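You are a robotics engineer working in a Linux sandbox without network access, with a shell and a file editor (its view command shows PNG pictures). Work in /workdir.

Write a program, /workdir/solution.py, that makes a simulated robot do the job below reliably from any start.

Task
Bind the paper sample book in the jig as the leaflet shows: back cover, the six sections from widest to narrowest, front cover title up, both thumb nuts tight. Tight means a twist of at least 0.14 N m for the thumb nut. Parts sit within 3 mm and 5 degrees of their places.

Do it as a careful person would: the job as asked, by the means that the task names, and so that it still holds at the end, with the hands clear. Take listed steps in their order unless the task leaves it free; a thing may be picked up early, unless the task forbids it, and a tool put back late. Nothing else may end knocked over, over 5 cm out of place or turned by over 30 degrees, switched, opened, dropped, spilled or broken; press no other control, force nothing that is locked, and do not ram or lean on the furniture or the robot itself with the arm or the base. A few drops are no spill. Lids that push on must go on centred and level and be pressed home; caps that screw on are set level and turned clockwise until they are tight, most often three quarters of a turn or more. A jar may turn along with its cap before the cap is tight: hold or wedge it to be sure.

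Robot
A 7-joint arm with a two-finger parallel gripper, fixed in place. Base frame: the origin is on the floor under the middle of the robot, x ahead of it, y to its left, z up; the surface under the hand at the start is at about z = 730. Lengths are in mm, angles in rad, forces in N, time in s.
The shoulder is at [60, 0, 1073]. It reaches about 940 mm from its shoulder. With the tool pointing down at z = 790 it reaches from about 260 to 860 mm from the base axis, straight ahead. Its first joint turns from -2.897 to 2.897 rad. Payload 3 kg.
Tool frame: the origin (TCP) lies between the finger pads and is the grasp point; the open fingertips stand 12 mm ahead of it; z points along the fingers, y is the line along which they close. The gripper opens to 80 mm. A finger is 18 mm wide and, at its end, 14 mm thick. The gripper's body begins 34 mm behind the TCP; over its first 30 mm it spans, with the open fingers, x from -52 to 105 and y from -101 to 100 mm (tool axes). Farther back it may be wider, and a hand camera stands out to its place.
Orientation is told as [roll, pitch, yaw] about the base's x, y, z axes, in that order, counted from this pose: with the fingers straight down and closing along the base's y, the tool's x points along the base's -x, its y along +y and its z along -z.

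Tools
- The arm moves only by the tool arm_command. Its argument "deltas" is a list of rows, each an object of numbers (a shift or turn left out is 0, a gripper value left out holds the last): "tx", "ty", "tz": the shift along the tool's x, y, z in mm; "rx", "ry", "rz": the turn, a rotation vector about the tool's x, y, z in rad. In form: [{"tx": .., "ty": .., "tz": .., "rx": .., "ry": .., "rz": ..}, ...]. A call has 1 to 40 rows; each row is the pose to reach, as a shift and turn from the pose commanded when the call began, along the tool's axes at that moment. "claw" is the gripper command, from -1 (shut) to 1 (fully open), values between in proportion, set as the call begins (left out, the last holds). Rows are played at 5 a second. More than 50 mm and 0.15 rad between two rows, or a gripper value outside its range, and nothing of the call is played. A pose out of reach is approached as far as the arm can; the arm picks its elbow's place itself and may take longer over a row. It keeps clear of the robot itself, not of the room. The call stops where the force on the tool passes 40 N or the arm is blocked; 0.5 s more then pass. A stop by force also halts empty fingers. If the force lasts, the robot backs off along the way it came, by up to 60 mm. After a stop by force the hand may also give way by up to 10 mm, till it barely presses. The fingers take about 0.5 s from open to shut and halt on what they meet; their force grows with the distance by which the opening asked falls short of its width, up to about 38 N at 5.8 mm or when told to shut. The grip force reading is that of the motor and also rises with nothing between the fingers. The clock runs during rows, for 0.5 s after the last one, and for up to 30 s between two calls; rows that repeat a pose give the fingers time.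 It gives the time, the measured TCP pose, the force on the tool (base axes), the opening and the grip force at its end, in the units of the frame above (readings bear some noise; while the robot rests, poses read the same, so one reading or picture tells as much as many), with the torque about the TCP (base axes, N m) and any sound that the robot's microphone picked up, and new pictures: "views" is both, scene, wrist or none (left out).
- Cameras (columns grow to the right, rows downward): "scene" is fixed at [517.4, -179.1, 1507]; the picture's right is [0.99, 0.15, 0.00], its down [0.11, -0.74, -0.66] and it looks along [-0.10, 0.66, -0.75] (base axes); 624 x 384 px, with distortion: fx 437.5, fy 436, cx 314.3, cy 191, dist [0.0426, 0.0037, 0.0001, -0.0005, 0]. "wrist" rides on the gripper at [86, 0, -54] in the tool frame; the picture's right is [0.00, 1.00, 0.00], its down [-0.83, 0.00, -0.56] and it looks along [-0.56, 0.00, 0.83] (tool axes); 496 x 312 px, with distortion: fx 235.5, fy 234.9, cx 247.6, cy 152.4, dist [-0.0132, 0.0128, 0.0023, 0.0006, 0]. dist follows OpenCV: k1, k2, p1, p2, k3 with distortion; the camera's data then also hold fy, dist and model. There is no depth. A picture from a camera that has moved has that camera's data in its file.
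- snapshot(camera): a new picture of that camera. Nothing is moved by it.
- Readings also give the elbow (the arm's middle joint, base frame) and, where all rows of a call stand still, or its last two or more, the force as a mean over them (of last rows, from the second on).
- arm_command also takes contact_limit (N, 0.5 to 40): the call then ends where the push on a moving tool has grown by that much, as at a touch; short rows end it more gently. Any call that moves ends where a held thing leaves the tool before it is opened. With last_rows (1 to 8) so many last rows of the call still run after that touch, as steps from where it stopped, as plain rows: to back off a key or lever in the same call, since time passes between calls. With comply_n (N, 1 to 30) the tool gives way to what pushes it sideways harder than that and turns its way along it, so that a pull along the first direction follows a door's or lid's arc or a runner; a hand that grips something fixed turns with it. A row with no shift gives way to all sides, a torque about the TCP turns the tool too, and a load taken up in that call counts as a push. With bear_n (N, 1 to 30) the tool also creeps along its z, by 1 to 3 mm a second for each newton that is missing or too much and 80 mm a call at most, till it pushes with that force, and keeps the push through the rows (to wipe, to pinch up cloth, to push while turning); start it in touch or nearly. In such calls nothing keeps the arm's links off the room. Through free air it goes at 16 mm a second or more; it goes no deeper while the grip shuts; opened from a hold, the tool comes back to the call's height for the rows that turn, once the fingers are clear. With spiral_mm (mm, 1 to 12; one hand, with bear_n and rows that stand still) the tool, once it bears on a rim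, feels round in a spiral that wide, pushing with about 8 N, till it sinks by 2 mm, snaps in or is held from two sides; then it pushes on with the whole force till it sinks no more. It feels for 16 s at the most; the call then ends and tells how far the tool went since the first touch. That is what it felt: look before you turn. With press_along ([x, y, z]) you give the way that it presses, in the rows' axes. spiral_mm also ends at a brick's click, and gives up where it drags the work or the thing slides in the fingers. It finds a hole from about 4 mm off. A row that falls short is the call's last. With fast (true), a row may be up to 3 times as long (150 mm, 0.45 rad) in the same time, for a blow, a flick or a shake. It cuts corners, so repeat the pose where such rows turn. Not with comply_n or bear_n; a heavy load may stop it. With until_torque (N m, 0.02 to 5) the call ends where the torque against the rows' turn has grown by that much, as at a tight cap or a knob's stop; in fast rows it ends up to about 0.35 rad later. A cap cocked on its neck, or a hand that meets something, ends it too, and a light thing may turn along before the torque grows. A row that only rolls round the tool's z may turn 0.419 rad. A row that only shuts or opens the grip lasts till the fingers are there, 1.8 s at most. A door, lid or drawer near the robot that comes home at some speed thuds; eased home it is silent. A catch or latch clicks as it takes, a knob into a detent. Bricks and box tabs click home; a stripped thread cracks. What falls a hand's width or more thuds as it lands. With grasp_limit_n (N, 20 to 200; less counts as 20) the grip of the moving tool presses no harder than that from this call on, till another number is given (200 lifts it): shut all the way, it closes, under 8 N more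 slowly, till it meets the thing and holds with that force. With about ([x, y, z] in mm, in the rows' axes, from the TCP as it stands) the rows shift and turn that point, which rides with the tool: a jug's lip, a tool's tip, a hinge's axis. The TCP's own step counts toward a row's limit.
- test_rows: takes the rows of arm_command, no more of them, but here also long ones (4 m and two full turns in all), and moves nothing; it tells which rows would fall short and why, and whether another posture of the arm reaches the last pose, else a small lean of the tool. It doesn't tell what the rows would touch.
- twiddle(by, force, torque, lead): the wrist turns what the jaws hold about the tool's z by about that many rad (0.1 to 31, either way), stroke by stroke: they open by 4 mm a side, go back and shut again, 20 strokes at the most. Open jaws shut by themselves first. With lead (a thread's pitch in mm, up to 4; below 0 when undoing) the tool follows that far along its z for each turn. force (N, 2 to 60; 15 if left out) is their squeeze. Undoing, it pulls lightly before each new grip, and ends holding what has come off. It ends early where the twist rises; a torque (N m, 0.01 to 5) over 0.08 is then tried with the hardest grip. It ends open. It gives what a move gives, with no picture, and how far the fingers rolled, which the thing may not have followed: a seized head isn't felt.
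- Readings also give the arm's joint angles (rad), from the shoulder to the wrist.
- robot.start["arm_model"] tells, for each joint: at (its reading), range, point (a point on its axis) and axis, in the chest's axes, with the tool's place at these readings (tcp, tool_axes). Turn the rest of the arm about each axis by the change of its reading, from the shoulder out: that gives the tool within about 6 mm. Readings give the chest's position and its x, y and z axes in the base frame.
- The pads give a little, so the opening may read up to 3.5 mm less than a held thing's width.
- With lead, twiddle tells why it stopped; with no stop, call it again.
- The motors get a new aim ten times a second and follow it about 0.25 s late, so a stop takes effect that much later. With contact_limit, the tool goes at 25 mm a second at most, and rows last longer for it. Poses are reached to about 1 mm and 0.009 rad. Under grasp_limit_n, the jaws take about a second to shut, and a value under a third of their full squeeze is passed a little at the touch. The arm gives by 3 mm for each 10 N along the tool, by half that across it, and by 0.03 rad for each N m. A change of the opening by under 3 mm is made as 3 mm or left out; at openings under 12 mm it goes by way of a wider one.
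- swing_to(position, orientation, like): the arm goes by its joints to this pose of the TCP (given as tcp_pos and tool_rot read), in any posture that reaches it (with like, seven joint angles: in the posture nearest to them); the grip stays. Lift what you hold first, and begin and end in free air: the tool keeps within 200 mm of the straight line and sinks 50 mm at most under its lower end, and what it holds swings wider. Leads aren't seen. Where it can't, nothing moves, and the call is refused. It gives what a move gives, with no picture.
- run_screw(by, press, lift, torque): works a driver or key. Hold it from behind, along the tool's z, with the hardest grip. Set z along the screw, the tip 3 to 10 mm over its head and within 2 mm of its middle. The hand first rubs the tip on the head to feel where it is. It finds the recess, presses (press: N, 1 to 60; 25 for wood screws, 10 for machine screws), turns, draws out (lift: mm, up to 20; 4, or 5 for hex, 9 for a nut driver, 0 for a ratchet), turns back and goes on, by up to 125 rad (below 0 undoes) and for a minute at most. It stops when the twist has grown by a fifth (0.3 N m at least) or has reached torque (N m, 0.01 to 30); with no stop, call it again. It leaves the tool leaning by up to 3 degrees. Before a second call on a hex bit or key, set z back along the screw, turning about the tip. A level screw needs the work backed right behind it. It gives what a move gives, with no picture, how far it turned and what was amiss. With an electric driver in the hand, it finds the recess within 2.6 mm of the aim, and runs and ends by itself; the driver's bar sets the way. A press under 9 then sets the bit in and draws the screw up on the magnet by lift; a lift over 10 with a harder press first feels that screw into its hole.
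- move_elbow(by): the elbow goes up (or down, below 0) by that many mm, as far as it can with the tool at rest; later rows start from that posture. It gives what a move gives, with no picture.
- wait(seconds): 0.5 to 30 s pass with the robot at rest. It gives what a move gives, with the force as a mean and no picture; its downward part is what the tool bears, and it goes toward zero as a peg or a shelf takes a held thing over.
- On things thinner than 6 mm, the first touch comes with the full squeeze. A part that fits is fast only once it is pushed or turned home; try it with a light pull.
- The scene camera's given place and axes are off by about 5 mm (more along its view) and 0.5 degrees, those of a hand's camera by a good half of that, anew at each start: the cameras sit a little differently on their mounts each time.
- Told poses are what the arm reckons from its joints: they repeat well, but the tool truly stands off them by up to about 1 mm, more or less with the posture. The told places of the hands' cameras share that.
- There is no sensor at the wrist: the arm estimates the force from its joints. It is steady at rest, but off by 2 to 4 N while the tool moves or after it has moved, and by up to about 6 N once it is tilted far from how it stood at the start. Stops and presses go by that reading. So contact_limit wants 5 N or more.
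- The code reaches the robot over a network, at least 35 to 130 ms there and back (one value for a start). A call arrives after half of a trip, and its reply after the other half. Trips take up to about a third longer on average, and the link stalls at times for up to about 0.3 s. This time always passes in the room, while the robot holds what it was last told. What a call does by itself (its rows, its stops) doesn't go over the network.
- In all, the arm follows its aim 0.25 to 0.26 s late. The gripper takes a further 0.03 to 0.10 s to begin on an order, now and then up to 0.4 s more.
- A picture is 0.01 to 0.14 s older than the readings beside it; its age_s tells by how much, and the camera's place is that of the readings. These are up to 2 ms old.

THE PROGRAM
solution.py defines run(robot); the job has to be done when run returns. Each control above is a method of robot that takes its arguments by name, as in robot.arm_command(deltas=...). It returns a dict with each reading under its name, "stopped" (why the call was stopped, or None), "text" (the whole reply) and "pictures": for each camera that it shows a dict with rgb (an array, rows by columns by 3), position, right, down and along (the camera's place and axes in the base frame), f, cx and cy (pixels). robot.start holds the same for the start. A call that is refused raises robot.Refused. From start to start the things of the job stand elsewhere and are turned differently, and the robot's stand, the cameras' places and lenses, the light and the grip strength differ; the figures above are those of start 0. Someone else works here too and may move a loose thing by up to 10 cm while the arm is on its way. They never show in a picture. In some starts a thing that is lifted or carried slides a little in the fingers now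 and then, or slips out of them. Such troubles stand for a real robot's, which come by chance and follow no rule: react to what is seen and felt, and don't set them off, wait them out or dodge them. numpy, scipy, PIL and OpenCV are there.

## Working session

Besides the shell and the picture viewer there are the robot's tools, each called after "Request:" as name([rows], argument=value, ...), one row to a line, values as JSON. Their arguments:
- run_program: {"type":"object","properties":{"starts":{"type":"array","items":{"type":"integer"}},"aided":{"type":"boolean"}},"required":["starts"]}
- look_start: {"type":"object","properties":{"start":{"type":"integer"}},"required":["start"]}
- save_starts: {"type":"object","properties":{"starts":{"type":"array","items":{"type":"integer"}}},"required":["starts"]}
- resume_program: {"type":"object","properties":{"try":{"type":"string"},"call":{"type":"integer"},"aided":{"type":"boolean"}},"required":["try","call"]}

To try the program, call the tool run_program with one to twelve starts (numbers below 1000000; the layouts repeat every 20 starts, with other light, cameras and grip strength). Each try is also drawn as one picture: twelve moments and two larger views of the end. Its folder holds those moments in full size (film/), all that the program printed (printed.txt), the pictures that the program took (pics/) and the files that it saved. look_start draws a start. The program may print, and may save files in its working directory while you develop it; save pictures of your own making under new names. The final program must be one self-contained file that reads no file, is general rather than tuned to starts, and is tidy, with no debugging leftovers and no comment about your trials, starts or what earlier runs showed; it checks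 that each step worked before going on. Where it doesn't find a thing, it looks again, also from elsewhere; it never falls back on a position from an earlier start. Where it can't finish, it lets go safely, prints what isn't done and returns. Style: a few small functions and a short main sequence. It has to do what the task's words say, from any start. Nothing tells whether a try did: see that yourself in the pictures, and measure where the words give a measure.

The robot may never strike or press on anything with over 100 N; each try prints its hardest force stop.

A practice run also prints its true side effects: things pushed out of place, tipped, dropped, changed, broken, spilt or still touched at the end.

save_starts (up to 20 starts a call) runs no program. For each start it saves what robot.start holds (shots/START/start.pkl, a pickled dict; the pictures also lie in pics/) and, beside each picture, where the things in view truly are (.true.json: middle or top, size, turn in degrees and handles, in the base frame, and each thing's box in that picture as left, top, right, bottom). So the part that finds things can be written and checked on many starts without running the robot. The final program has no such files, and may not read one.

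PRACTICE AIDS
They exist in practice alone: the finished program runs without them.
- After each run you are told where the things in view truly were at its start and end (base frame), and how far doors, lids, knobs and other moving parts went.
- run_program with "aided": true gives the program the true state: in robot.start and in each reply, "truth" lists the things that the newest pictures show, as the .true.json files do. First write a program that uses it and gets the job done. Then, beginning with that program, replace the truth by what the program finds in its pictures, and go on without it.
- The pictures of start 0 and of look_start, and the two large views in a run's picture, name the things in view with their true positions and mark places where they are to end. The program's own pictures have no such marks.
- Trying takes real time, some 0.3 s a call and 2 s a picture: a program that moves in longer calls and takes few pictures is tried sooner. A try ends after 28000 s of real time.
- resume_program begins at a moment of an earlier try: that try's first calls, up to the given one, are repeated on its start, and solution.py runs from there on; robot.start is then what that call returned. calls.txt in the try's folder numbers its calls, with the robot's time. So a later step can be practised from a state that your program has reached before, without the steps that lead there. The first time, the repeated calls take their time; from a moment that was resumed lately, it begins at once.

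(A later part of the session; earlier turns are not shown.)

```bash
cd /workdir/src; ls -la . old; wc -l *.py; cat make.sh; cat a_vision.py
```

```text
.:
total 76
drwxr-xr-x  3 agent agent  4096 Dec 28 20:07 .
drwxr-xr-x 10 agent agent  4096 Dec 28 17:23 ..
-rw-r--r--  1 agent agent 20414 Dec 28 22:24 a_vision.py
-rw-r--r--  1 agent agent 28097 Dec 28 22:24 b_job.py
-rw-r--r--  1 agent agent  3883 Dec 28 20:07 c_debug.py
-rwxr-xr-x  1 agent agent   221 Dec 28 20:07 make.sh
-rw-r--r--  1 agent agent   553 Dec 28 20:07 offs.py
drwxr-xr-x  2 agent agent  4096 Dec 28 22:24 old
-rw-r--r--  1 agent agent   282 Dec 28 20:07 quick.py

old:
total 104
drwxr-xr-x 2 agent agent  4096 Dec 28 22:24 .
drwxr-xr-x 3 agent agent  4096 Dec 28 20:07 ..
-rw-r--r-- 1 agent agent 19689 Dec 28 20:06 a_012.py
-rw-r--r-- 1 agent agent 20061 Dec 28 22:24 a_013.py
-rw-r--r-- 1 agent agent 20542 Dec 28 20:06 b_012.py
-rw-r--r-- 1 agent agent 23250 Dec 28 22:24 b_013.py
-rw-r--r-- 1 agent agent  3627 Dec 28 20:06 c_012.py
-rw-r--r-- 1 agent agent  3883 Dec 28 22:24 c_013.py
  463 a_vision.py
  576 b_job.py
   69 c_debug.py
    9 offs.py
   10 quick.py
 1127 total
#!/bin/sh
cd /workdir/src
if [ "$1" = final ]; then cat a_vision.py b_job.py > ../solution.py; else cat a_vision.py b_job.py c_debug.py $@ > ../solution.py; fi
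python3 -m py_compile ../solution.py && wc -l ../solution.py
"""Binds the paper sample book: back cover, six sections, front cover, two thumb nuts.

Parts are found by colour and then measured by fitting their outlines to wrist pictures.
Poses are 4 x 4 frames with z up. A part's origin is the middle of its underside, and its y points to the spine.
"""
from dataclasses import dataclass

import cv2
import numpy as np
from numpy.linalg import inv, norm
from scipy.ndimage import gaussian_filter1d
from scipy.spatial.transform import Rotation

TABLE, BOARD_TOP, JIG_FLOOR, RAIL_TOP = 730.0, 739.0, 744.0, 749.0
POST_X, POST_Y, POST_TIP = 40.0, 20.0, 53.0
BOOK_HEIGHT = 44.0
SPINE_TO_HOLE = 9.0
LEAFLET_LEAN = 0.49

SHOULDER = np.array([60.0, 0.0, 0.0])
REACH = 786.0  # from the shoulder's axis, with the hand upright
TRAVEL_Z = 830.0  # held parts pass over the posts
CAMERA = np.array([-86.2, 0.0, 54.2])  # in the hand's frame
FINGERTIP = 12.5
FINGER_ROOM = 24.0
TORQUE = 0.25
TRIES = 8

# how far a guessed pose may be off, along and about its own axes
LYING = [2.5, 2.5, 0.6, 0.003, 0.003, 0.03]
TUMBLED = [4.0, 4.0, 8.0, 0.15, 0.08, 0.04]
STANDING = [1.2, 1.2, 0.2, 0.001, 0.001, 0.01]
SEATED = [1.2, 1.2, 1.0, 0.01, 0.01, 0.01]
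IN_HAND = [3.0, 1.0, 1.5, 0.01, 0.05, 0.015]
NUT_IN_HAND = [3.0, 0.5, 0.1, 0.003, 0.02, 0.001]

# hue, half its range, least and most saturation, least and most brightness
COLOURS = {
    "blue": (206, 14, 0.42, 2, 0.2, 2),
    "green": (114, 28, 0.33, 2, 0.1, 2),
    "yellow": (56, 15, 0.46, 2, 0.15, 2),
    "orange": (27, 15, 0.6, 2, 0.2, 2),
    "pink": (308, 46, 0.22, 0.62, 0.25, 2),
    "red": (2, 12, 0.56, 2, 0.15, 2),
    "navy": (225, 24, 0.18, 0.58, -1, 0.6),
    "brass": (43, 18, 0.56, 2, 0.12, 2),
}
# where the leaflet shows each colour: across from its middle, and up from its foot
LEAFLET_PRINTS = {"blue": (53, 235), "green": (151, 235), "yellow": (-148, 150), "orange": (-47, 150),
                  "pink": (53, 151), "red": (154, 152), "navy": (-48, 224)}


class Setback(Exception):
    """A step went wrong and may be tried again."""


class Unfinished(Exception):
    """The job can't go on."""


# Geometry

def pose(x=0.0, y=0.0, z=0.0, yaw=0.0):
    c, s = np.cos(yaw), np.sin(yaw)
    return np.array([[c, -s, 0, x], [s, c, 0, y], [0, 0, 1, z], [0, 0, 0, 1.0]])


def nudge(step):
    """The motion given by a shift and a rotation vector."""
    motion = pose(*step[:3])
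    motion[:3, :3] = cv2.Rodrigues(np.array(step[3:], float))[0]
    return motion


def step_to(start, end):
    motion = inv(start) @ end
    return np.r_[motion[:3, 3], Rotation.from_matrix(motion[:3, :3]).as_rotvec()]


def pitch(angle):
    return nudge([0, 0, 0, 0, angle, 0])


def up(frame, height):
    return pose(z=height) @ frame


def carry(frame, points):
    return points @ frame[:3, :3].T + frame[:3, 3]


def wrap(angle):
    return (angle + np.pi) % (2 * np.pi) - np.pi


def heading(frame):
    return np.arctan2(-frame[0, 1], frame[1, 1])


def levelled(frame, z):
    return pose(*frame[:2, 3], z, heading(frame))


def tilt(frame):
    return norm(frame[:2, 2])


def polar(frame):
    """Distance and bearing from the shoulder's axis."""
    x, y, _ = frame[:3, 3] - SHOULDER
    return np.hypot(x, y), np.arctan2(y, x)


def facing(radius, bearing, z):
    return pose(*SHOULDER[:2], z, bearing) @ pose(radius)


def twist(hand):
    """How far the last joint is from the middle of its range."""
    return wrap(heading(hand) - polar(hand)[1] - np.pi / 4)


def box(x0, x1, y0, y1, z0, z1):
    return np.array([(x, y, z) for x in (x0, x1) for y in (y0, y1) for z in (z0, z1)], float)


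def patch(half_x, half_y, cell=1):
    x, y = np.meshgrid(np.arange(-half_x, half_x + cell / 2, cell), np.arange(-half_y, half_y + cell / 2, cell))
    return np.dstack([x, y, np.zeros_like(x)])


def lathe(x, y, *rings, sides=24):
    a = np.linspace(0, 2 * np.pi, sides, endpoint=False)
    return np.vstack([np.c_[x + r * np.cos(a), y + r * np.sin(a), np.full(sides, z)] for r, z in rings])


# The things

@dataclass(eq=False)
class Feature:
    """Convex solids whose joint outline shows in pictures; a hole has the colour on its outside."""
    solids: list
    colour: str
    hole: bool = False
    weight: float = 1.0


@dataclass(eq=False)
class Part:
    name: str
    colour: str
    length: float
    width: float
    height: float
    features: list

    @property
    def body(self):
        return box(-self.length / 2, self.length / 2, -self.width / 2, self.width / 2, 0, self.height)

    @property
    def top(self):
        """Points all over the top face."""
        x, y = np.meshgrid(*[np.linspace(-size / 2, size / 2, int(size / 8) + 2) for size in (self.length, self.width)])
        return np.c_[x.ravel(), y.ravel(), np.full(x.size, 0 if self is JIG else self.height)]


def plate(name, colour, length, width, height):
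    holes = [lathe(x, width / 2 - SPINE_TO_HOLE, (3.65, height)) for x in (-POST_X, POST_X)]
    part = Part(name, colour, length, width, height, [])
    part.features = [Feature([part.body], colour), Feature(holes, colour, True, 2)]
    return part


def posts(above, places=((-POST_X, POST_Y), (POST_X, POST_Y))):
    rods = [lathe(x, y, (3, above), (3, POST_TIP - 1.2), (2, POST_TIP), sides=12) for x, y in places]
    return Part("posts", "brass", 6, 6, POST_TIP, [Feature(rods, "brass")])


BACK = plate("back cover", "navy", 134, 58, 4)
BACK.features[1] = posts(BACK.height).features[0]
FRONT = plate("front cover", "navy", 134, 32, 4)
FRONT.features.append(Feature([box(-28.5, 28.5, -11.4, 11.4, 4, 4)], "navy", True))
SECTIONS = [plate(f"{colour} section", colour, 130, 56 - 4 * i, 6)
            for i, colour in enumerate(("blue", "green", "yellow", "orange", "pink", "red"))]
LAYERS = [BACK, *SECTIONS, FRONT]
NUT = Part("thumb nut", "brass", 20, 20, 13, [
    Feature([lathe(0, 0, (9.7, 2.5), (9.7, 13))], "brass"), Feature([lathe(0, 0, (3.2, 13))], "brass", True)])
JIG = Part("jig", "dark", 170, 94, 4.5, [Feature(
    [bar * (sx, sy, 1) for sx in (1, -1) for sy in (1, -1)
     for bar in (box(35.3, 74.55, 29.7, 36.4, 0.5, 4.5), box(67.8, 74.55, 12.25, 36.4, 0.5, 4.5))], "dark")])


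def place_of(part):
    """A layer's pose in the book."""
    level = sum(layer.height for layer in LAYERS[:LAYERS.index(part)])
    return pose(0, (BACK.width - part.width) / 2, level)


def on_leaflet(across, upward):
    return across, upward * np.sin(LEAFLET_LEAN), upward * np.cos(LEAFLET_LEAN)


# Seeing

def first(match):
    return match[0]


def ramp(value, soft):
    return np.clip(0.5 + value / soft, 0, 1)


def sample(image, pixels, how=cv2.INTER_LINEAR):
    pixels = pixels.astype(np.float32)
    return cv2.remap(image, pixels[..., 0], pixels[..., 1], how)


class View:
    """A picture with its camera's frame; `hidden` lists solids that block the sight."""

    def __init__(self, picture, mount=np.eye(4), hidden=()):
        self.picture, self.mount, self.hidden = picture, mount, list(hidden)
        self.rgb = picture["rgb"].astype(np.float32)
        self.told = pose(*picture["position"])
        self.told[:3, :3] = np.array([picture[k] for k in ("right", "down", "along")]).T
        self.frame = self.told @ mount
        self.free = np.zeros(self.rgb.shape[:2], np.float32)
        self.free[3:-3, 3:-3] = 1
        for solid in hidden:
            cv2.fillConvexPoly(self.free, cv2.convexHull(self.project(solid).astype(np.int32)), 0)
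        self.maps = {}

    def without(self, solids):
        return View(self.picture, self.mount, self.hidden + list(solids))

    def project(self, points, frame=None):
        frame, lens = self.frame if frame is None else frame, self.picture
        local = (points - frame[:3, 3]) @ frame[:3, :3]
        x, y = np.moveaxis(np.clip(local[..., :2] / np.maximum(local[..., 2:], 1), -30, 30), -1, 0)
        k1, k2, p1, p2, k3 = lens.get("dist", np.zeros(5))
        r2 = np.minimum(x * x + y * y, 2)
        gain = 1 + r2 * (k1 + r2 * (k2 + r2 * k3))
        bent = np.stack([x * gain + 2 * p1 * x * y + p2 * (r2 + 2 * x * x),
                         y * gain + 2 * p2 * x * y + p1 * (r2 + 2 * y * y)], -1)
        return bent * (lens["f"], lens.get("fy", lens["f"])) + (lens["cx"], lens["cy"])

    def likeness(self, colour):
        """How well each pixel matches a colour, from 0 to 1."""
        if colour not in self.maps:
            smooth = cv2.GaussianBlur(self.rgb, (0, 0), 1.0 if colour == "navy" else 0.5)
            hue, sat, val = cv2.split(cv2.cvtColor(smooth / 255, cv2.COLOR_RGB2HSV))
            sat += 0.6 * np.maximum(val - 0.6, 0)  # highlights are washed out
            if colour == "dark":
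                like = ramp(0.6 - val / (cv2.dilate(val, np.ones((15, 15))) + 0.02), 0.4)
            else:
                middle, span, s0, s1, v0, v1 = COLOURS[colour]
                like = (ramp(span - abs((hue - middle + 180) % 360 - 180), 8) * ramp(sat - s0, 0.16)
                        * ramp(s1 - sat, 0.16) * ramp(val - v0, 0.1) * ramp(v1 - val, 0.1))
            self.maps[colour] = like
        return self.maps[colour]


def find_leaflet(view, ahead):
    """Matches the leaflet's coloured prints near the frame `ahead`. Returns a score and the middle of its foot."""
    blurred = {c: cv2.GaussianBlur(view.likeness(c) * view.free, (0, 0), 2) for c in LEAFLET_PRINTS}
    best = 0.0, ahead
    for reach, cell, swing in ((300, 8, 0.8), (16, 2, 0.06)):
        middle, grid = best[1], patch(reach, reach, cell)
        for yaw in np.linspace(-swing, swing, 33):
            frame = middle @ pose(yaw=yaw)
            score = np.mean([sample(blurred[c], view.project(carry(frame, grid + on_leaflet(u + k, h - k / 4))))
                             for c, (u, h) in LEAFLET_PRINTS.items() for k in (-20, 0, 20)], 0)
            i = np.unravel_index(score.argmax(), score.shape)
            best = max(best, (score[i], frame @ pose(*grid[i])), key=first)
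    return best


def template(part, yaw, cell):
    """Weights that reward the part's colour on its top face and punish it round about."""
    reach = int((np.hypot(part.length, part.width) / 2 + 10) / cell)
    u, v = np.meshgrid(*[np.arange(-reach, reach + 1) * cell] * 2)
    x, y = abs(u * np.cos(yaw) + v * np.sin(yaw)), abs(v * np.cos(yaw) - u * np.sin(yaw))
    beyond = np.maximum(x - part.length / 2, y - part.width / 2)
    if part is NUT:
        beyond = np.hypot(x, y) - part.width / 2
    inside, around = beyond < 0, (beyond > 2) & (beyond < 10)
    if part is FRONT:
        label = (x < 28) & (y < 11)
        inside, around = inside & ~label, around | label
    if part is JIG:
        inside = (x > 35) & (x < 74) & (y > 12) & (y < 36.5) & ((x > 67.5) | (y > 29.5))
        around = (beyond < -3) & ~inside
    return (inside / inside.sum() - around / around.sum()).astype(np.float32)


def has_colours(view, part, where):
    """Whether a layer shows its colour at an end and in the middle, where only the front cover has a label."""
    spots = [view.project(carry(where, patch(8, 8) + (x, 0, part.height))) for x in (0, -54, 54)]
    middle, *ends = [sample(view.likeness(part.colour), pixels).mean() > 0.45 for pixels in spots]
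    return any(ends) and middle != (part is FRONT)


def candidates(views, part, middle, reach, z, count):
    """The best matches of a part lying flat at height z, within `reach` of `middle`: (score, pose)."""
    cell = 1.5 if part is NUT else 2.5
    steps = np.arange(-reach - part.length / 2 - 12, reach + part.length / 2 + 12, cell)
    x, y = np.meshgrid(middle[0, 3] + steps, middle[1, 3] + steps)
    plane = np.dstack([x, y, np.full_like(x, z + part.height)])
    like = sum(sample(view.likeness(part.colour) * view.free, view.project(plane)) for view in views)
    like /= np.maximum(sum(sample(view.free, view.project(plane)) for view in views), 1)
    yaws = [0.0] if part is NUT else np.linspace(0, np.pi, 45, endpoint=False)
    scores = np.array([cv2.filter2D(like, -1, template(part, yaw, cell), borderType=cv2.BORDER_CONSTANT)
                       for yaw in yaws])
    best = np.where(np.hypot(x - middle[0, 3], y - middle[1, 3]) <= reach, scores.max(0), -1)
    found = []
    while len(found) < count and best.max() > 0.2:
        i = np.unravel_index(best.argmax(), best.shape)
        found.append((best[i], pose(x[i], y[i], z, yaws[scores[:, i[0], i[1]].argmax()])))
        best[np.hypot(x - x[i], y - y[i]) < part.length / 2 + 5] = -1
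    return found


def outline(view, part, where):
    """Points on the visible outline (part's frame), their normals in the picture and their features."""
    points, normals, owners = [], [], []
    for index, feature in enumerate(part.features):
        corners = [view.project(carry(where, solid)).astype(np.float32) for solid in feature.solids]
        hulls = [cv2.convexHull(c, returnPoints=False)[:, 0] for c in corners]
        filled = np.zeros_like(view.free)
        for pixels, hull in zip(corners, hulls):
            cv2.fillConvexPoly(filled, np.round(pixels[hull] * 16).astype(np.int32), 1, shift=4)
        for solid, pixels, hull in zip(feature.solids, corners, hulls):
            for a, b in zip(hull, np.roll(hull, -1)):
                run = pixels[b] - pixels[a]
                size = max(float(np.hypot(*run)), 1e-3)
                count = int(np.clip(size / 3.5, 1, 150))
                along = (np.arange(count)[:, None] + 0.5) / count
                on_edge = solid[a] + along * (solid[b] - solid[a])
                normal = np.array([run[1], -run[0]]) / size
                spots = view.project(carry(where, on_edge))[None]
                seen = (sample(view.free, spots) > 0.99) & (sample(filled, spots + 2.5 * normal) < 0.5)
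                points += list(on_edge[seen[0]])
                normals += [-normal if feature.hole else normal] * seen.sum()
                owners += [index] * seen.sum()
    return np.reshape(points, (-1, 3)), np.reshape(normals, (-1, 2)), np.array(owners, int)


def edge_profiles(view, part, pixels, normals, owners, offsets):
    """Along each normal: the size of the colour step, and how much it looks like the part's edge."""
    spots = pixels[:, None] + offsets[:, None] * normals[:, None]
    sideways = (normals[:, ::-1] * (1, -1))[:, None]
    colours = np.mean([sample(view.rgb, spots + k * sideways, cv2.INTER_CUBIC) for k in (-0.8, 0, 0.8)], 0)
    step = norm(gaussian_filter1d(colours, 2.5, axis=1, order=1), axis=2) * 4
    trust = step / (step + 2 + 0.04 * colours.max(2))
    for index, feature in enumerate(part.features):
        own = owners == index
        if own.any():
            inner = sample(view.likeness(feature.colour), spots[own] - 2 * normals[own, None])
            outer = sample(view.likeness(feature.colour), spots[own] + 2 * normals[own, None])
            trust[own] *= (0.3 + 0.7 * inner) * (1 - 0.4 * outer)
    return step, trust


class Evidence:
    """What one view shows along the outline of a part at a supposed pose."""

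    def __init__(self, view, part, where, reach):
        points, normals, self.owners = outline(view, part, where)
        self.pixels = view.project(carry(where, points))
        self.offsets = np.arange(-reach - 2, reach + 2.01, 0.25)
        self.weights = np.array([feature.weight for feature in part.features])[self.owners]
        sizes = [0.1] * 3 + [0.001] * 3
        tiny = [nudge(step) for step in np.diag(sizes)]
        moved = [view.project(carry(where @ t, points)) for t in tiny]
        moved += [view.project(carry(where, points), view.frame @ t) for t in tiny]
        self.slopes = ((np.array(moved) - self.pixels) * normals).sum(2).T / (sizes * 2)
        self.step = self.trust = np.zeros((0, len(self.offsets)))
        if len(points):
            self.step, self.trust = edge_profiles(view, part, self.pixels, normals, self.owners, self.offsets)
        self.trust[:, 1:-1] *= (self.step[:, 1:-1] >= self.step[:, :-2]) & (self.step[:, 1:-1] > self.step[:, 2:])
        self.trust[:, abs(self.offsets) > reach] = 0

    def agreement(self, trials, blur):
        """For each trial motion of the part, the edge strength that its outline would lie on."""
        strength = gaussian_filter1d(self.trust, 4 * blur, axis=1) * 10 * blur
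        cells = np.clip((trials @ self.slopes[:, :6].T - self.offsets[0]) * 4 + 0.5, 0, len(self.offsets) - 1)
        return strength[np.arange(len(strength)), cells.astype(int)] @ self.weights

    def nearest(self, spread):
        """The offset of the most likely edge on each normal, and the trust in it."""
        i = np.clip((self.trust * np.exp(-0.5 * (self.offsets / spread) ** 2)).argmax(1), 1, len(self.offsets) - 2)
        rows = np.arange(len(i))
        a, b, c = (self.step[rows, i + k] for k in (-1, 0, 1))
        fine = np.clip(0.5 * (a - c) / np.minimum(a - 2 * b + c, -1e-6), -0.5, 0.5)
        return self.offsets[i] + 0.25 * fine, self.trust[rows, i]


def coarse_fit(part, where, views, slack):
    """Tries many poses within the slack and returns the one whose outline lies best on edges."""
    evidence = [Evidence(view, part, where, 16) for view in views]
    noise = np.random.default_rng(0).normal(size=(2500, 6)) * slack
    noise[0] = 0
    best = np.zeros(6)
    for spread, blur in ((1, 1.6), (0.4, 1.0), (0.15, 0.7)):
        trials = best + spread * noise
        merit = sum(e.agreement(trials, blur) for e in evidence)
        best = trials[(merit - 1.5 * ((trials / slack) ** 2).sum(1)).argmax()]
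    return best


def fit(part, guess, views, slack, mount_slack=None):
    """Fits a part's outline to the views. Returns its pose and the share of each feature that agrees.

    `slack` is how far the guess may be off along and about its own axes. With `mount_slack`
    the camera's seat on the hand is fitted too, and the views are corrected.
    """
    slack = np.array(slack, float)
    spare = len(part.features)
    prior = 1 / np.r_[slack, [1e-6] * 6 if mount_slack is None else mount_slack, [0.3] * spare] ** 2
    state = np.r_[coarse_fit(part, guess, views, slack), np.zeros(6 + spare)]
    seats = [view.frame for view in views]
    for spread in (2.0, 1.3, 1.0, 0.8) if mount_slack is None else (8, 6, 4, 3, 2, 1.3, 1.0, 0.8):
        evidence = [Evidence(view, part, guess @ nudge(state[:6]), np.ceil(2 * spread)) for view in views]
        owners = np.concatenate([e.owners for e in evidence])
        offsets, trust = np.concatenate([e.nearest(spread) for e in evidence], 1)
        slopes = np.c_[np.vstack([e.slopes for e in evidence]), np.eye(spare)[owners]]
        weights = trust * np.concatenate([e.weights for e in evidence])
        change, misses = np.zeros_like(state), offsets - state[12:][owners]
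        for _ in range(6):
            w = 2 * weights / (1 + ((misses - slopes @ change) / (0.5 * spread)) ** 2)
            change = np.linalg.solve(slopes.T * w @ slopes + np.diag(prior), slopes.T @ (w * misses) - prior * state)
        state += change
        for view, seat in zip(views, seats):
            view.frame = seat @ nudge(state[6:12])
    agrees = (abs(misses - slopes @ change) < 0.8) & (trust > 0.2)
    support = [agrees[owners == i].sum() / max((owners == i).sum(), 12) for i in range(spare)]
    return guess @ nudge(state[:6]), np.array(support)


def recognise(views, part, middle, reach, levels, slacks=(LYING,)):
    """A score and the pose of a part near `middle`, at about one of the levels; None unless the views bear it out."""
    found = [match for z in levels for match in candidates(views, part, middle, reach, z, 2)]
    guesses = [guess for _, guess in sorted(found, key=first, reverse=True)
               if part not in LAYERS or any(has_colours(view, part, guess) for view in views)]
    best = 0.6 if part in LAYERS else 0.75, None
    for guess in guesses[:4]:
        for turn in (0, np.pi) if part in LAYERS else (0,):
            where = guess @ pose(yaw=turn)
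            for slack in slacks:
                where, support = fit(part, where, views, slack)
            best = max(best, (support.prod() ** (1 / len(support)), where), key=first)
        if best[0] > 0.85:
            break
    return best


def confirm(part, guess, views, slack):
    """The pose of a part that should be at about `guess`."""
    where, support = fit(part, guess, views, slack)
    if support.min() < 0.3 or support.mean() < 0.5:
        raise Setback(f"the {part.name} can't be seen where it should be")
    return where
```

```bash
cd /workdir/src; sed -n 1,420p b_job.py
```

```text
# Moving

def path(start, goal, step):
    """Poses along a straight line; the hand turns the way that its last joint allows."""
    turn = twist(goal) - twist(start) + wrap(polar(goal)[1] - polar(start)[1])
    begin, end = (step_to(pose(), frame @ pose(yaw=-heading(frame))) for frame in (start, goal))
    change = end - begin
    count = int(max(norm(change[:3]) / step, (abs(turn) + norm(change[3:])) / 0.13)) + 1
    return [nudge(begin + change * t) @ pose(yaw=heading(start) + turn * t) for t in np.arange(1, count + 1) / count]


def misfit(frame, goal):
    """The larger of the sideways errors at two points as far apart as the posts."""
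    error = step_to(frame, goal)
    return np.hypot(error[0], abs(error[1]) + POST_X * abs(error[5]))


class Arm:
    """Moves the hand, whose frame has z up and x pointing from the camera to the fingers."""
    TO_TOOL = np.array([-1, 1, -1, -1, 1, -1])

    def __init__(self, robot):
        self.robot = robot
        self.mount = self.aim = pose()
        self.tint = 1.0
        self.held = self.grip = None
        self.last_seen = {}
        self.read(robot.start, 1)
        self.skew = (robot.start["pictures"]["wrist"]["position"] - carry(self.hand, CAMERA)) * (1, 1, 0)

    @property
    def load(self):
        """The pose of the held part."""
        return self.hand @ self.grip

    def read(self, reply, trust):
        """Takes in a reply, and draws the pose thought to be commanded towards the measured one."""
        self.hand = pose(*reply["tcp_pos"])
        self.hand[:3, :3] = Rotation.from_euler("xyz", reply["tool_rot"]).as_matrix()
        self.opening = reply["gripper_width"]
        self.sag = abs(carry(inv(facing(*polar(self.hand), 0)), np.array(reply["elbow"]))[1])
        self.aim = self.aim @ nudge(step_to(self.aim, self.hand) * (1 if reply["stopped"] else trust))
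        if self.held:
            self.last_seen[self.held] = self.load
            if self.opening < self.held.width - 5:
                lost, self.held = self.held, None
                raise Setback(f"the {lost.name} slipped out of the fingers")
        return reply["stopped"]

    def play(self, frames, trust=0.6, **options):
        rows = [dict(zip(("tx", "ty", "tz", "rx", "ry", "rz"), (step_to(self.aim, frame) * self.TO_TOOL).tolist()))
                for frame in frames]
        try:
            reply = self.robot.arm_command(deltas=rows, **options)
        except self.robot.Refused as refusal:
            raise Setback(refusal) from refusal
        self.aim = frames[-1]
        return self.read(reply, trust)

    def move(self, goal, step=40.0, **options):
        """Goes straight to the goal. Returns why it was stopped, if it was."""
        for _ in range(3):
            frames = path(self.aim, goal, step)
            stopped = self.play(frames[:40], **options)
            if stopped or len(frames) <= 40:
                break
        return stopped

    def settle(self, goal, tolerance=2.0, step=40.0):
        """Goes to the goal through free air and corrects what is left over."""
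        for _ in range(4):
            if self.move(goal, step):
                raise Setback("the hand was stopped on its way")
            if misfit(self.hand, goal) < tolerance and abs(self.hand[2, 3] - goal[2, 3]) < 1 + tolerance:
                return
        if norm(step_to(self.hand, goal)[:3]) > 5:
            raise Setback("a place is out of reach")

    def travel(self, goal, tolerance=3.0):
        """Goes up, across and down, and keeps the elbow from sagging sideways."""
        if self.aim[2, 3] < TRAVEL_Z - 8:
            self.move(up(self.aim, TRAVEL_Z - self.aim[2, 3]), 20)
        if self.sag > 70:
            self.read(self.robot.move_elbow(by=300), 0.6)
        if goal[2, 3] < TRAVEL_Z - 8:
            self.settle(up(goal, TRAVEL_Z - goal[2, 3]), 5)
        self.settle(goal, tolerance)

    def lower(self, depth, step=0.8, axis=np.array([0, 0, 1])):
        """Goes down the axis until the hand meets something. Returns how much of the depth is left."""
        bottom = self.hand[:3, 3] @ axis - depth
        for _ in range(5):
            stopped = self.move(pose(*-depth * axis) @ self.aim, step, contact_limit=6)
            before, depth = depth, self.hand[:3, 3] @ axis - bottom
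            if not stopped or depth > before - 0.7:
                break
        return depth

    def feel_in(self):
        """Feels round for the opening that the held part has missed, and pushes it in."""
        self.play([self.aim] * 2, 1, bear_n=6, spiral_mm=2.5)

    def open(self, width, rise=0.0):
        self.held = None
        if abs(self.opening - width) > 1:
            self.play([up(self.aim, rise)] * 2, claw=float(np.clip(width / 40 - 1, -1, 1)))

    def close_on(self, part, where):
        self.play([self.aim] * 2, claw=-1.0, grasp_limit_n=25)
        if abs(self.opening - part.width) > 4:
            raise Setback(f"the fingers missed the {part.name}")
        self.held, self.grip = part, inv(self.hand) @ where
        self.grip[1, 3] = 0

    def look(self):
        gap = self.opening / 2
        finger = np.vstack([box(-10, 10, gap - 1.5, gap + 15, -13, 12), box(-12, 12, gap + 6, gap + 27, 30, 36)])
        picture = self.robot.snapshot(camera="wrist")["pictures"]["wrist"]
        picture = {**picture, "rgb": picture["rgb"] / self.tint, "position": picture["position"] - self.skew}
        return View(picture, self.mount, [carry(self.hand, finger * (1, side, 1)) for side in (1, -1)])

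    def look_twice(self, hand, apart):
        """Two views from either side of a pose of the open hand, which together tell heights."""
        views = []
        for side in sorted((apart / 2, -apart / 2), key=lambda y: abs(y - (inv(hand) @ self.aim)[1, 3])):
            self.travel(hand @ pose(y=side), 6)
            self.open(80)
            views.append(self.look())
        return views


# The job

def grasp_pose(part, where, along=0.0, turn=0.0, lean=0.0):
    """The hand across a part, with the fingertips just under a plate or just over a nut's foot."""
    tips = 2.5 if part is NUT else 1 - part.height / 2
    return where @ pose(along, 0, tips + 9 * abs(np.sin(lean)), np.pi + turn) @ pitch(lean) @ pose(z=FINGERTIP)


def covers(part, where, points):
    return (abs(carry(inv(where), points)[:, :2]) < (part.length / 2, part.width / 2)).all(1).any()


class Bench:
    """Knows where things are, and takes them."""
    HAND = [box(-31, 31, -101, 101, 34, 64), box(-62, 52, -55, 55, 50, 80), box(-105, -62, -28, 28, 34, 80)]

    def __init__(self, arm):
        self.arm = arm
        eye = View(arm.robot.start["pictures"]["scene"]).frame
        self.middle = pose(*eye[:3, 3] + eye[:3, 2] * (TABLE - eye[2, 3]) / eye[2, 2])
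        self.overviews = []
        self.leaflet, self.leaflet_score = None, 0.35
        self.last_seen = arm.last_seen
        self.loose = list(LAYERS)
        self.standing = np.zeros((0, 3))  # points on the jig and the book
        self.rest = None  # a flat, free place to set a part down
        self.blocked = []  # hand poses at which the fingers met something

    def overview(self, *swings):
        """Looks over the table from high up, and notes where the leaflet stands."""
        radius, bearing = polar(self.middle)
        self.overviews = []
        for swing in swings:
            self.arm.travel(facing(np.clip(radius - 170, 350, 560), bearing + swing, TABLE + 280) @ pitch(-0.25), 10)
            self.arm.open(80)
            self.overviews.append(self.arm.look())
            score, foot = find_leaflet(self.overviews[-1], facing(radius + 180, bearing, TABLE) @ pose(yaw=-np.pi / 2))
            if score > self.leaflet_score:
                self.leaflet, self.leaflet_score = foot, score

    def allows(self, hand):
        """Whether the hand can be there without stretching the arm or touching the leaflet."""
        if self.leaflet is not None:
            x, y, z = carry(inv(self.leaflet) @ hand, np.vstack(self.HAND)).T
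            if x.min() < 230 and x.max() > -230 and (y - z * np.tan(LEAFLET_LEAN)).max() > -15:
                return False
        return polar(hand @ pose(z=200))[0] <= REACH

    def fits(self, hand, opening, part):
        """Whether the hand, at a part, keeps clear of the table and of all else that is known."""
        others = [carry(self.last_seen[o], o.top) for o in self.loose if o is not part and o in self.last_seen]
        table = patch(110, 110, 5).reshape(-1, 3) + (*hand[:2, 3], TABLE)
        points = carry(inv(hand), np.vstack([self.standing, table, *others]))
        fingers = [box(-11, 11, opening / 2 - 1, opening / 2 + 15, 3.5 - FINGERTIP, 34) * (1, s, 1) for s in (1, -1)]
        touches = [((points > solid.min(0)) & (points < solid.max(0) + (0, 0, 99))).all(1).any()
                   for solid in self.HAND + fingers]
        return self.allows(hand) and abs(twist(hand)) < 2.6 and not any(touches)

    def hints(self, part, z):
        """Places where the part may be: where it was, then what overviews from several sides show."""
        if part in self.last_seen:
            yield self.last_seen[part]
        for swings, count in (((), 2), ((0.0,), 3), ((0.3, -0.3), 4), ((-0.7, 0.7), 4), ((0.15, -0.15), 6)):
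            if swings:
                self.overview(*swings)
            found = [match for view in self.overviews for match in candidates([view], part, self.middle, 520, z, 6)]
            yield from [where for _, where in sorted(found, key=first, reverse=True) if 330 < polar(where)[0] < 930
                        and (self.leaflet is None or (inv(self.leaflet) @ where)[1, 3] < 0)][:count]

    def find(self, part, hidden=()):
        """Searches for a part. Returns its pose and the views that show it."""
        levels = {JIG: [JIG_FLOOR], NUT: [BOARD_TOP, TABLE]}.get(part, [RAIL_TOP, BOARD_TOP, TABLE])
        visited = []
        for hint in self.hints(part, levels[0]):
            if any(norm(hint[:2, 3] - other[:2, 3]) < 40 for other in visited[-4:]):
                continue
            visited.append(hint)
            radius, bearing = polar(hint)
            views = self.arm.look_twice(facing(min(radius - 60, 760), bearing, TABLE + 160), 80)
            views = [view.without(hidden) for view in views]
            score, where = recognise(views, part, hint, 130, levels)
            if score < 0.8 and part is not JIG:
                other = recognise(views, part, hint, 130, TABLE + np.arange(5, 70, 12), (TUMBLED, TUMBLED))
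                where = other[1] if other[0] > score + 0.05 else where
            if where is not None:
                self.last_seen[part] = where
                return where, views
        raise Unfinished(f"the {part.name} can't be found")

    def neighbours(self, part, where, views):
        """The other loose layers that the views show near a part, with their poses."""
        found = {other: recognise(views, other, where, 170, [RAIL_TOP])[1] for other in self.loose if other is not part}
        found = {other: there for other, there in found.items() if there is not None}
        self.last_seen.update(found)
        return found.items()

    def make_room(self, part, where, views, least=None):
        """Draws a part nearer, by `least` or until the hand can take it, after whatever lies in its way.

        Returns whether anything was moved.
        """
        yaw = wrap(polar(where)[1] + np.pi - heading(where))
        yaw = np.copysign(np.pi / 2, yaw) if abs(np.sin(yaw)) > 0.45 else yaw  # along the rails, if it can be
        homeward = levelled(where, where[2, 3]) @ pose(yaw=yaw)
        shifted = [pose(*homeward[:3, 0] * distance) for distance in range(0, 160, 2)]
        fingers = carry(where, np.array([(x, y, 0) for x in (-10, 10) for y in np.linspace(-1, 1, 9)])
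                        * (1, part.width / 2 + FINGER_ROOM, 0))
        others = self.neighbours(part, where, views) if abs(where[2, 3] - RAIL_TOP) + 50 * tilt(where) < 3 else []
        ahead = [(other, there) for other, there in others if (inv(homeward) @ there)[0, 3] > 0]
        behind = [(other, there) for other, there in others if (inv(homeward) @ there)[0, 3] <= 0]
        if least is None:
            hand = grasp_pose(part, levelled(where, where[2, 3]))
            least = 2 * next((i for i, shift in enumerate(shifted) if self.allows(shift @ hand)
                              and not any(covers(*other, carry(shift, fingers)) for other in behind)), 0)
            least += 5 * (least > 0)
        swept = np.vstack([carry(shift, fingers) for shift in shifted[:least // 2 + 1]])
        blocking = [other for other in ahead if covers(*other, swept)]
        if blocking:
            other, there = min(blocking, key=lambda other: (inv(homeward) @ other[1])[0, 3])
            needed = 2 * next((i for i, shift in enumerate(shifted) if not covers(other, shift @ there, swept)), 0)
            self.make_room(other, *self.find(other), needed + 3)
        if least:
            self.draw(part, where, homeward[:3, 0] * least)
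        return bool(least or blocking)

    def draw(self, part, where, shift):
        """Slides a part under the fingertips. The hand leans towards the robot if it can, which reaches farther."""
        top = where @ pose(z=part.height)
        across = wrap(2 * (heading(where) - polar(where)[1] - np.pi / 2)) / 2
        turns = (np.clip(across, -0.9, 0.15), *np.arange(-0.4, -6, -0.4))
        hands = [facing(*polar(top), top[2, 3]) @ pose(yaw=np.pi + turn) @ pitch(lean) @ pose(-15 * lean, 0, FINGERTIP)
                 for turn in turns for lean in (0.6, 0.3, 0)]
        hand = next((h for h in hands if all(self.fits(pose(*shift * k) @ h, 0, part) for k in (0, 1))), hands[0])
        self.arm.travel(up(hand, 55))
        self.arm.open(40 if hand is hands[0] and tilt(where) < 0.03 and part is not NUT else 0)
        if misfit(confirm(part, where, [self.arm.look()], LYING), where) > 6:
            raise Setback(f"the {part.name} has moved")
        self.arm.settle(up(hand, 25), step=15)
        if self.arm.lower(19, 4) > 3 or not 1.5 < self.arm.lower(12) < 11:
            raise Setback(f"the fingertips missed the {part.name}")
        down = -self.arm.aim[2, :3] * Arm.TO_TOOL[:3]
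        self.arm.move(pose(*shift) @ self.arm.aim, 6, bear_n=7, press_along=down.tolist())
        self.arm.move(up(self.arm.aim, 20), 10)
        self.last_seen[part] = pose(*shift) @ where
        self.blocked.clear()

    def way_out(self, where):
        """A shift for a part that the fingers can't get round: down its slope, or else off to one side."""
        if tilt(where) > 0.06:
            return np.r_[where[:2, 2] / tilt(where), 0] * 45
        outward = np.sign((inv(where) @ self.middle)[1, 3]) * (1 if self.blocked else -1)
        return np.r_[where[:2, 1], 0] * outward * 25

    def choose_grasp(self, part, where, target):
        """How to hold a part, as arguments of grasp_pose; across its middle if there is room. None if there is none."""
        turns = np.arange(8) * np.pi / 4 if part is NUT else (0, np.pi)
        turns = sorted(turns, key=lambda turn: max(abs(twist(grasp_pose(part, f, 0, turn))) for f in (where, target)))
        for along in (0,) if part is NUT else (0, 25, -25, 50, -50):
            for lean in (0, 0.3, -0.3, 0.55):
                for turn in turns:
                    hand = grasp_pose(part, where, along, turn, lean)
                    fresh = all(abs(hand[:3, 1] @ other[:3, 1]) < 0.9 or norm(hand[:3, 3] - other[:3, 3]) > 15
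                                for other in self.blocked)
                    if fresh and self.fits(hand, part.width + 12, part):
                        return along, turn, lean
        return None

    def pick(self, part, where, grasp):
        arm = self.arm
        arm.travel(up(grasp_pose(part, where, *grasp), 60))
        arm.open(part.width + 12)
        where = confirm(part, where, [arm.look()], [2.5, 2.5, 0.2, 0.001, 0.001, 0.001] if part is NUT else LYING)
        hand = grasp_pose(part, where, *grasp)
        self.blocked.append(hand)
        arm.settle(hand @ pose(z=14), 0.8, 20)
        if arm.lower(14, 2, hand[:3, 2]) > 1 + 2 * part.height / 3:
            raise Setback(f"the fingers can't get down beside the {part.name}")
        arm.close_on(part, where)
        self.blocked.clear()
        if self.rest is None or tilt(where) < 0.02 and min(abs(where[2, 3] - z) for z in (RAIL_TOP, BOARD_TOP)) < 1.5:
            self.rest = levelled(where, where[2, 3])

    def set_down(self):
        arm = self.arm
        hand = min((self.rest @ pose(yaw=yaw) @ inv(arm.grip) for yaw in (0, np.pi)), key=lambda h: abs(twist(h)))
        arm.travel(up(hand, 20))
        arm.lower(32, 2)
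        arm.open(arm.opening + 10, 1.5)

    def take(self, part, target, hidden=()):
        """Picks a part up so that the hand can set it on the target. One that lies awkwardly is first laid better."""
        for _ in range(6):
            where, views = self.find(part, hidden)
            if part is NUT:
                where = where @ pose(yaw=polar(where)[1] - np.pi / 2 - heading(where))
            if self.make_room(part, where, views):
                continue
            grasp = self.choose_grasp(part, where, target)
            if grasp is None:
                self.draw(part, where, self.way_out(where))
                continue
            self.pick(part, where, grasp)
            along, _, lean = grasp
            if along == lean == 0 and (part is NUT or abs(twist(target @ inv(self.arm.grip))) < 2.6):
                return
            self.set_down()
        raise Setback(f"the {part.name} can't be taken")


class Book:
    """The jig and what has been put into it."""

    def __init__(self, arm, bench):
        self.arm, self.bench = arm, bench
        self.jig = None
        self.seat = pose()  # the back cover's play in the jig
        self.layers, self.nuts = [], []

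    def calibrate(self):
        """Finds the jig, and the wrist camera's true seat from views of it all round."""
        self.bench.overview(0.0)
        jig, views = self.bench.find(JIG)
        for yaw in (-np.pi / 2, 0, np.pi / 2, np.pi):
            for z in (TRAVEL_Z, JIG_FLOOR + 40):
                self.arm.travel(facing(*polar(jig), z) @ pose(yaw=yaw) @ pose(10), 5)
                views.append(self.arm.look())
        jig, support = fit(JIG, levelled(jig, JIG_FLOOR), views, [3, 3, 0.2, 0.002, 0.002, 0.03], [4] * 3 + [0.006] * 3)
        if support[0] < 0.75:
            raise Setback("the views of the jig don't agree")
        view = views[0]
        self.arm.mount = inv(view.told) @ view.frame
        grey = np.median(sample(view.rgb, view.project(carry(jig, patch(30, 25)))), (0, 1))
        self.arm.tint *= grey / grey.mean()
        self.bench.middle = levelled(jig, TABLE)
        self.bench.overview(0.25, -0.25)
        self.jig = min((levelled(jig, JIG_FLOOR) @ pose(yaw=yaw) for yaw in (0, np.pi)),
                       key=lambda jig: abs(wrap(twist(grasp_pose(BACK, jig)) - 0.4)))

    def prepare(self):
        for _ in range(3):
            self.attempt(self.calibrate)
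            if self.jig is not None:
                return
        raise Unfinished("the jig can't be measured")

    def stack(self, layers):
        return [carry(self.jig @ place_of(layer) @ np.diag([1.02, 1.04, 1, 1]), layer.body) for layer in layers]

    def fetch(self, part, target, hidden=()):
        """Has the bench take a part, keeping clear of the jig and the book."""
        points = [JIG.top, *JIG.features[0].solids] + [carry(place_of(layer), layer.top) for layer in self.layers]
        points += BACK.features[1].solids if self.layers else []
        self.bench.standing = carry(self.jig, np.vstack(points))
        self.bench.take(part, target, hidden)

    def look(self, layers):
        """Measures the jig from above, following it if it has been moved. Returns the views."""
        for _ in range(4):
            try:
                views = self.arm.look_twice(self.jig @ pose(-10, 5, 105, np.pi), 70)
                around = [view.without(self.stack(layers)) for view in views]
                self.jig = levelled(confirm(JIG, self.jig, around, STANDING), JIG_FLOOR)
                return views
            except Setback:
                self.bench.last_seen[JIG] = self.jig
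                found = levelled(self.bench.find(JIG)[0], JIG_FLOOR)
                self.jig = found @ pose(yaw=np.pi * np.round(wrap(heading(self.jig) - heading(found)) / np.pi))
        raise Unfinished("the jig can't be measured")

    def holds(self, part):
        """Whether the layer lies in its place."""
        views = self.look(self.layers + [part])
        place = self.jig @ place_of(part)
        where, support = fit(part, place, views, SEATED)
        error = step_to(place, where)
        raised = abs(carry(nudge(error), part.body) - part.body)[:, 2].max()
        if support[0] < 0.6 or norm(error[:2]) > 3 or raised > 2.4 or not has_colours(views[0], part, where):
            return False
        if part is BACK:
            self.seat = inv(self.jig) @ levelled(fit(part, place, views, STANDING)[0], JIG_FLOOR)
        return True

    def align(self, landmark, where, offset):
        """Brings the held part to an offset from a landmark, measuring both in the same pictures."""
        arm, part = self.arm, self.arm.held
        for _ in range(5):
            view = arm.look()
```

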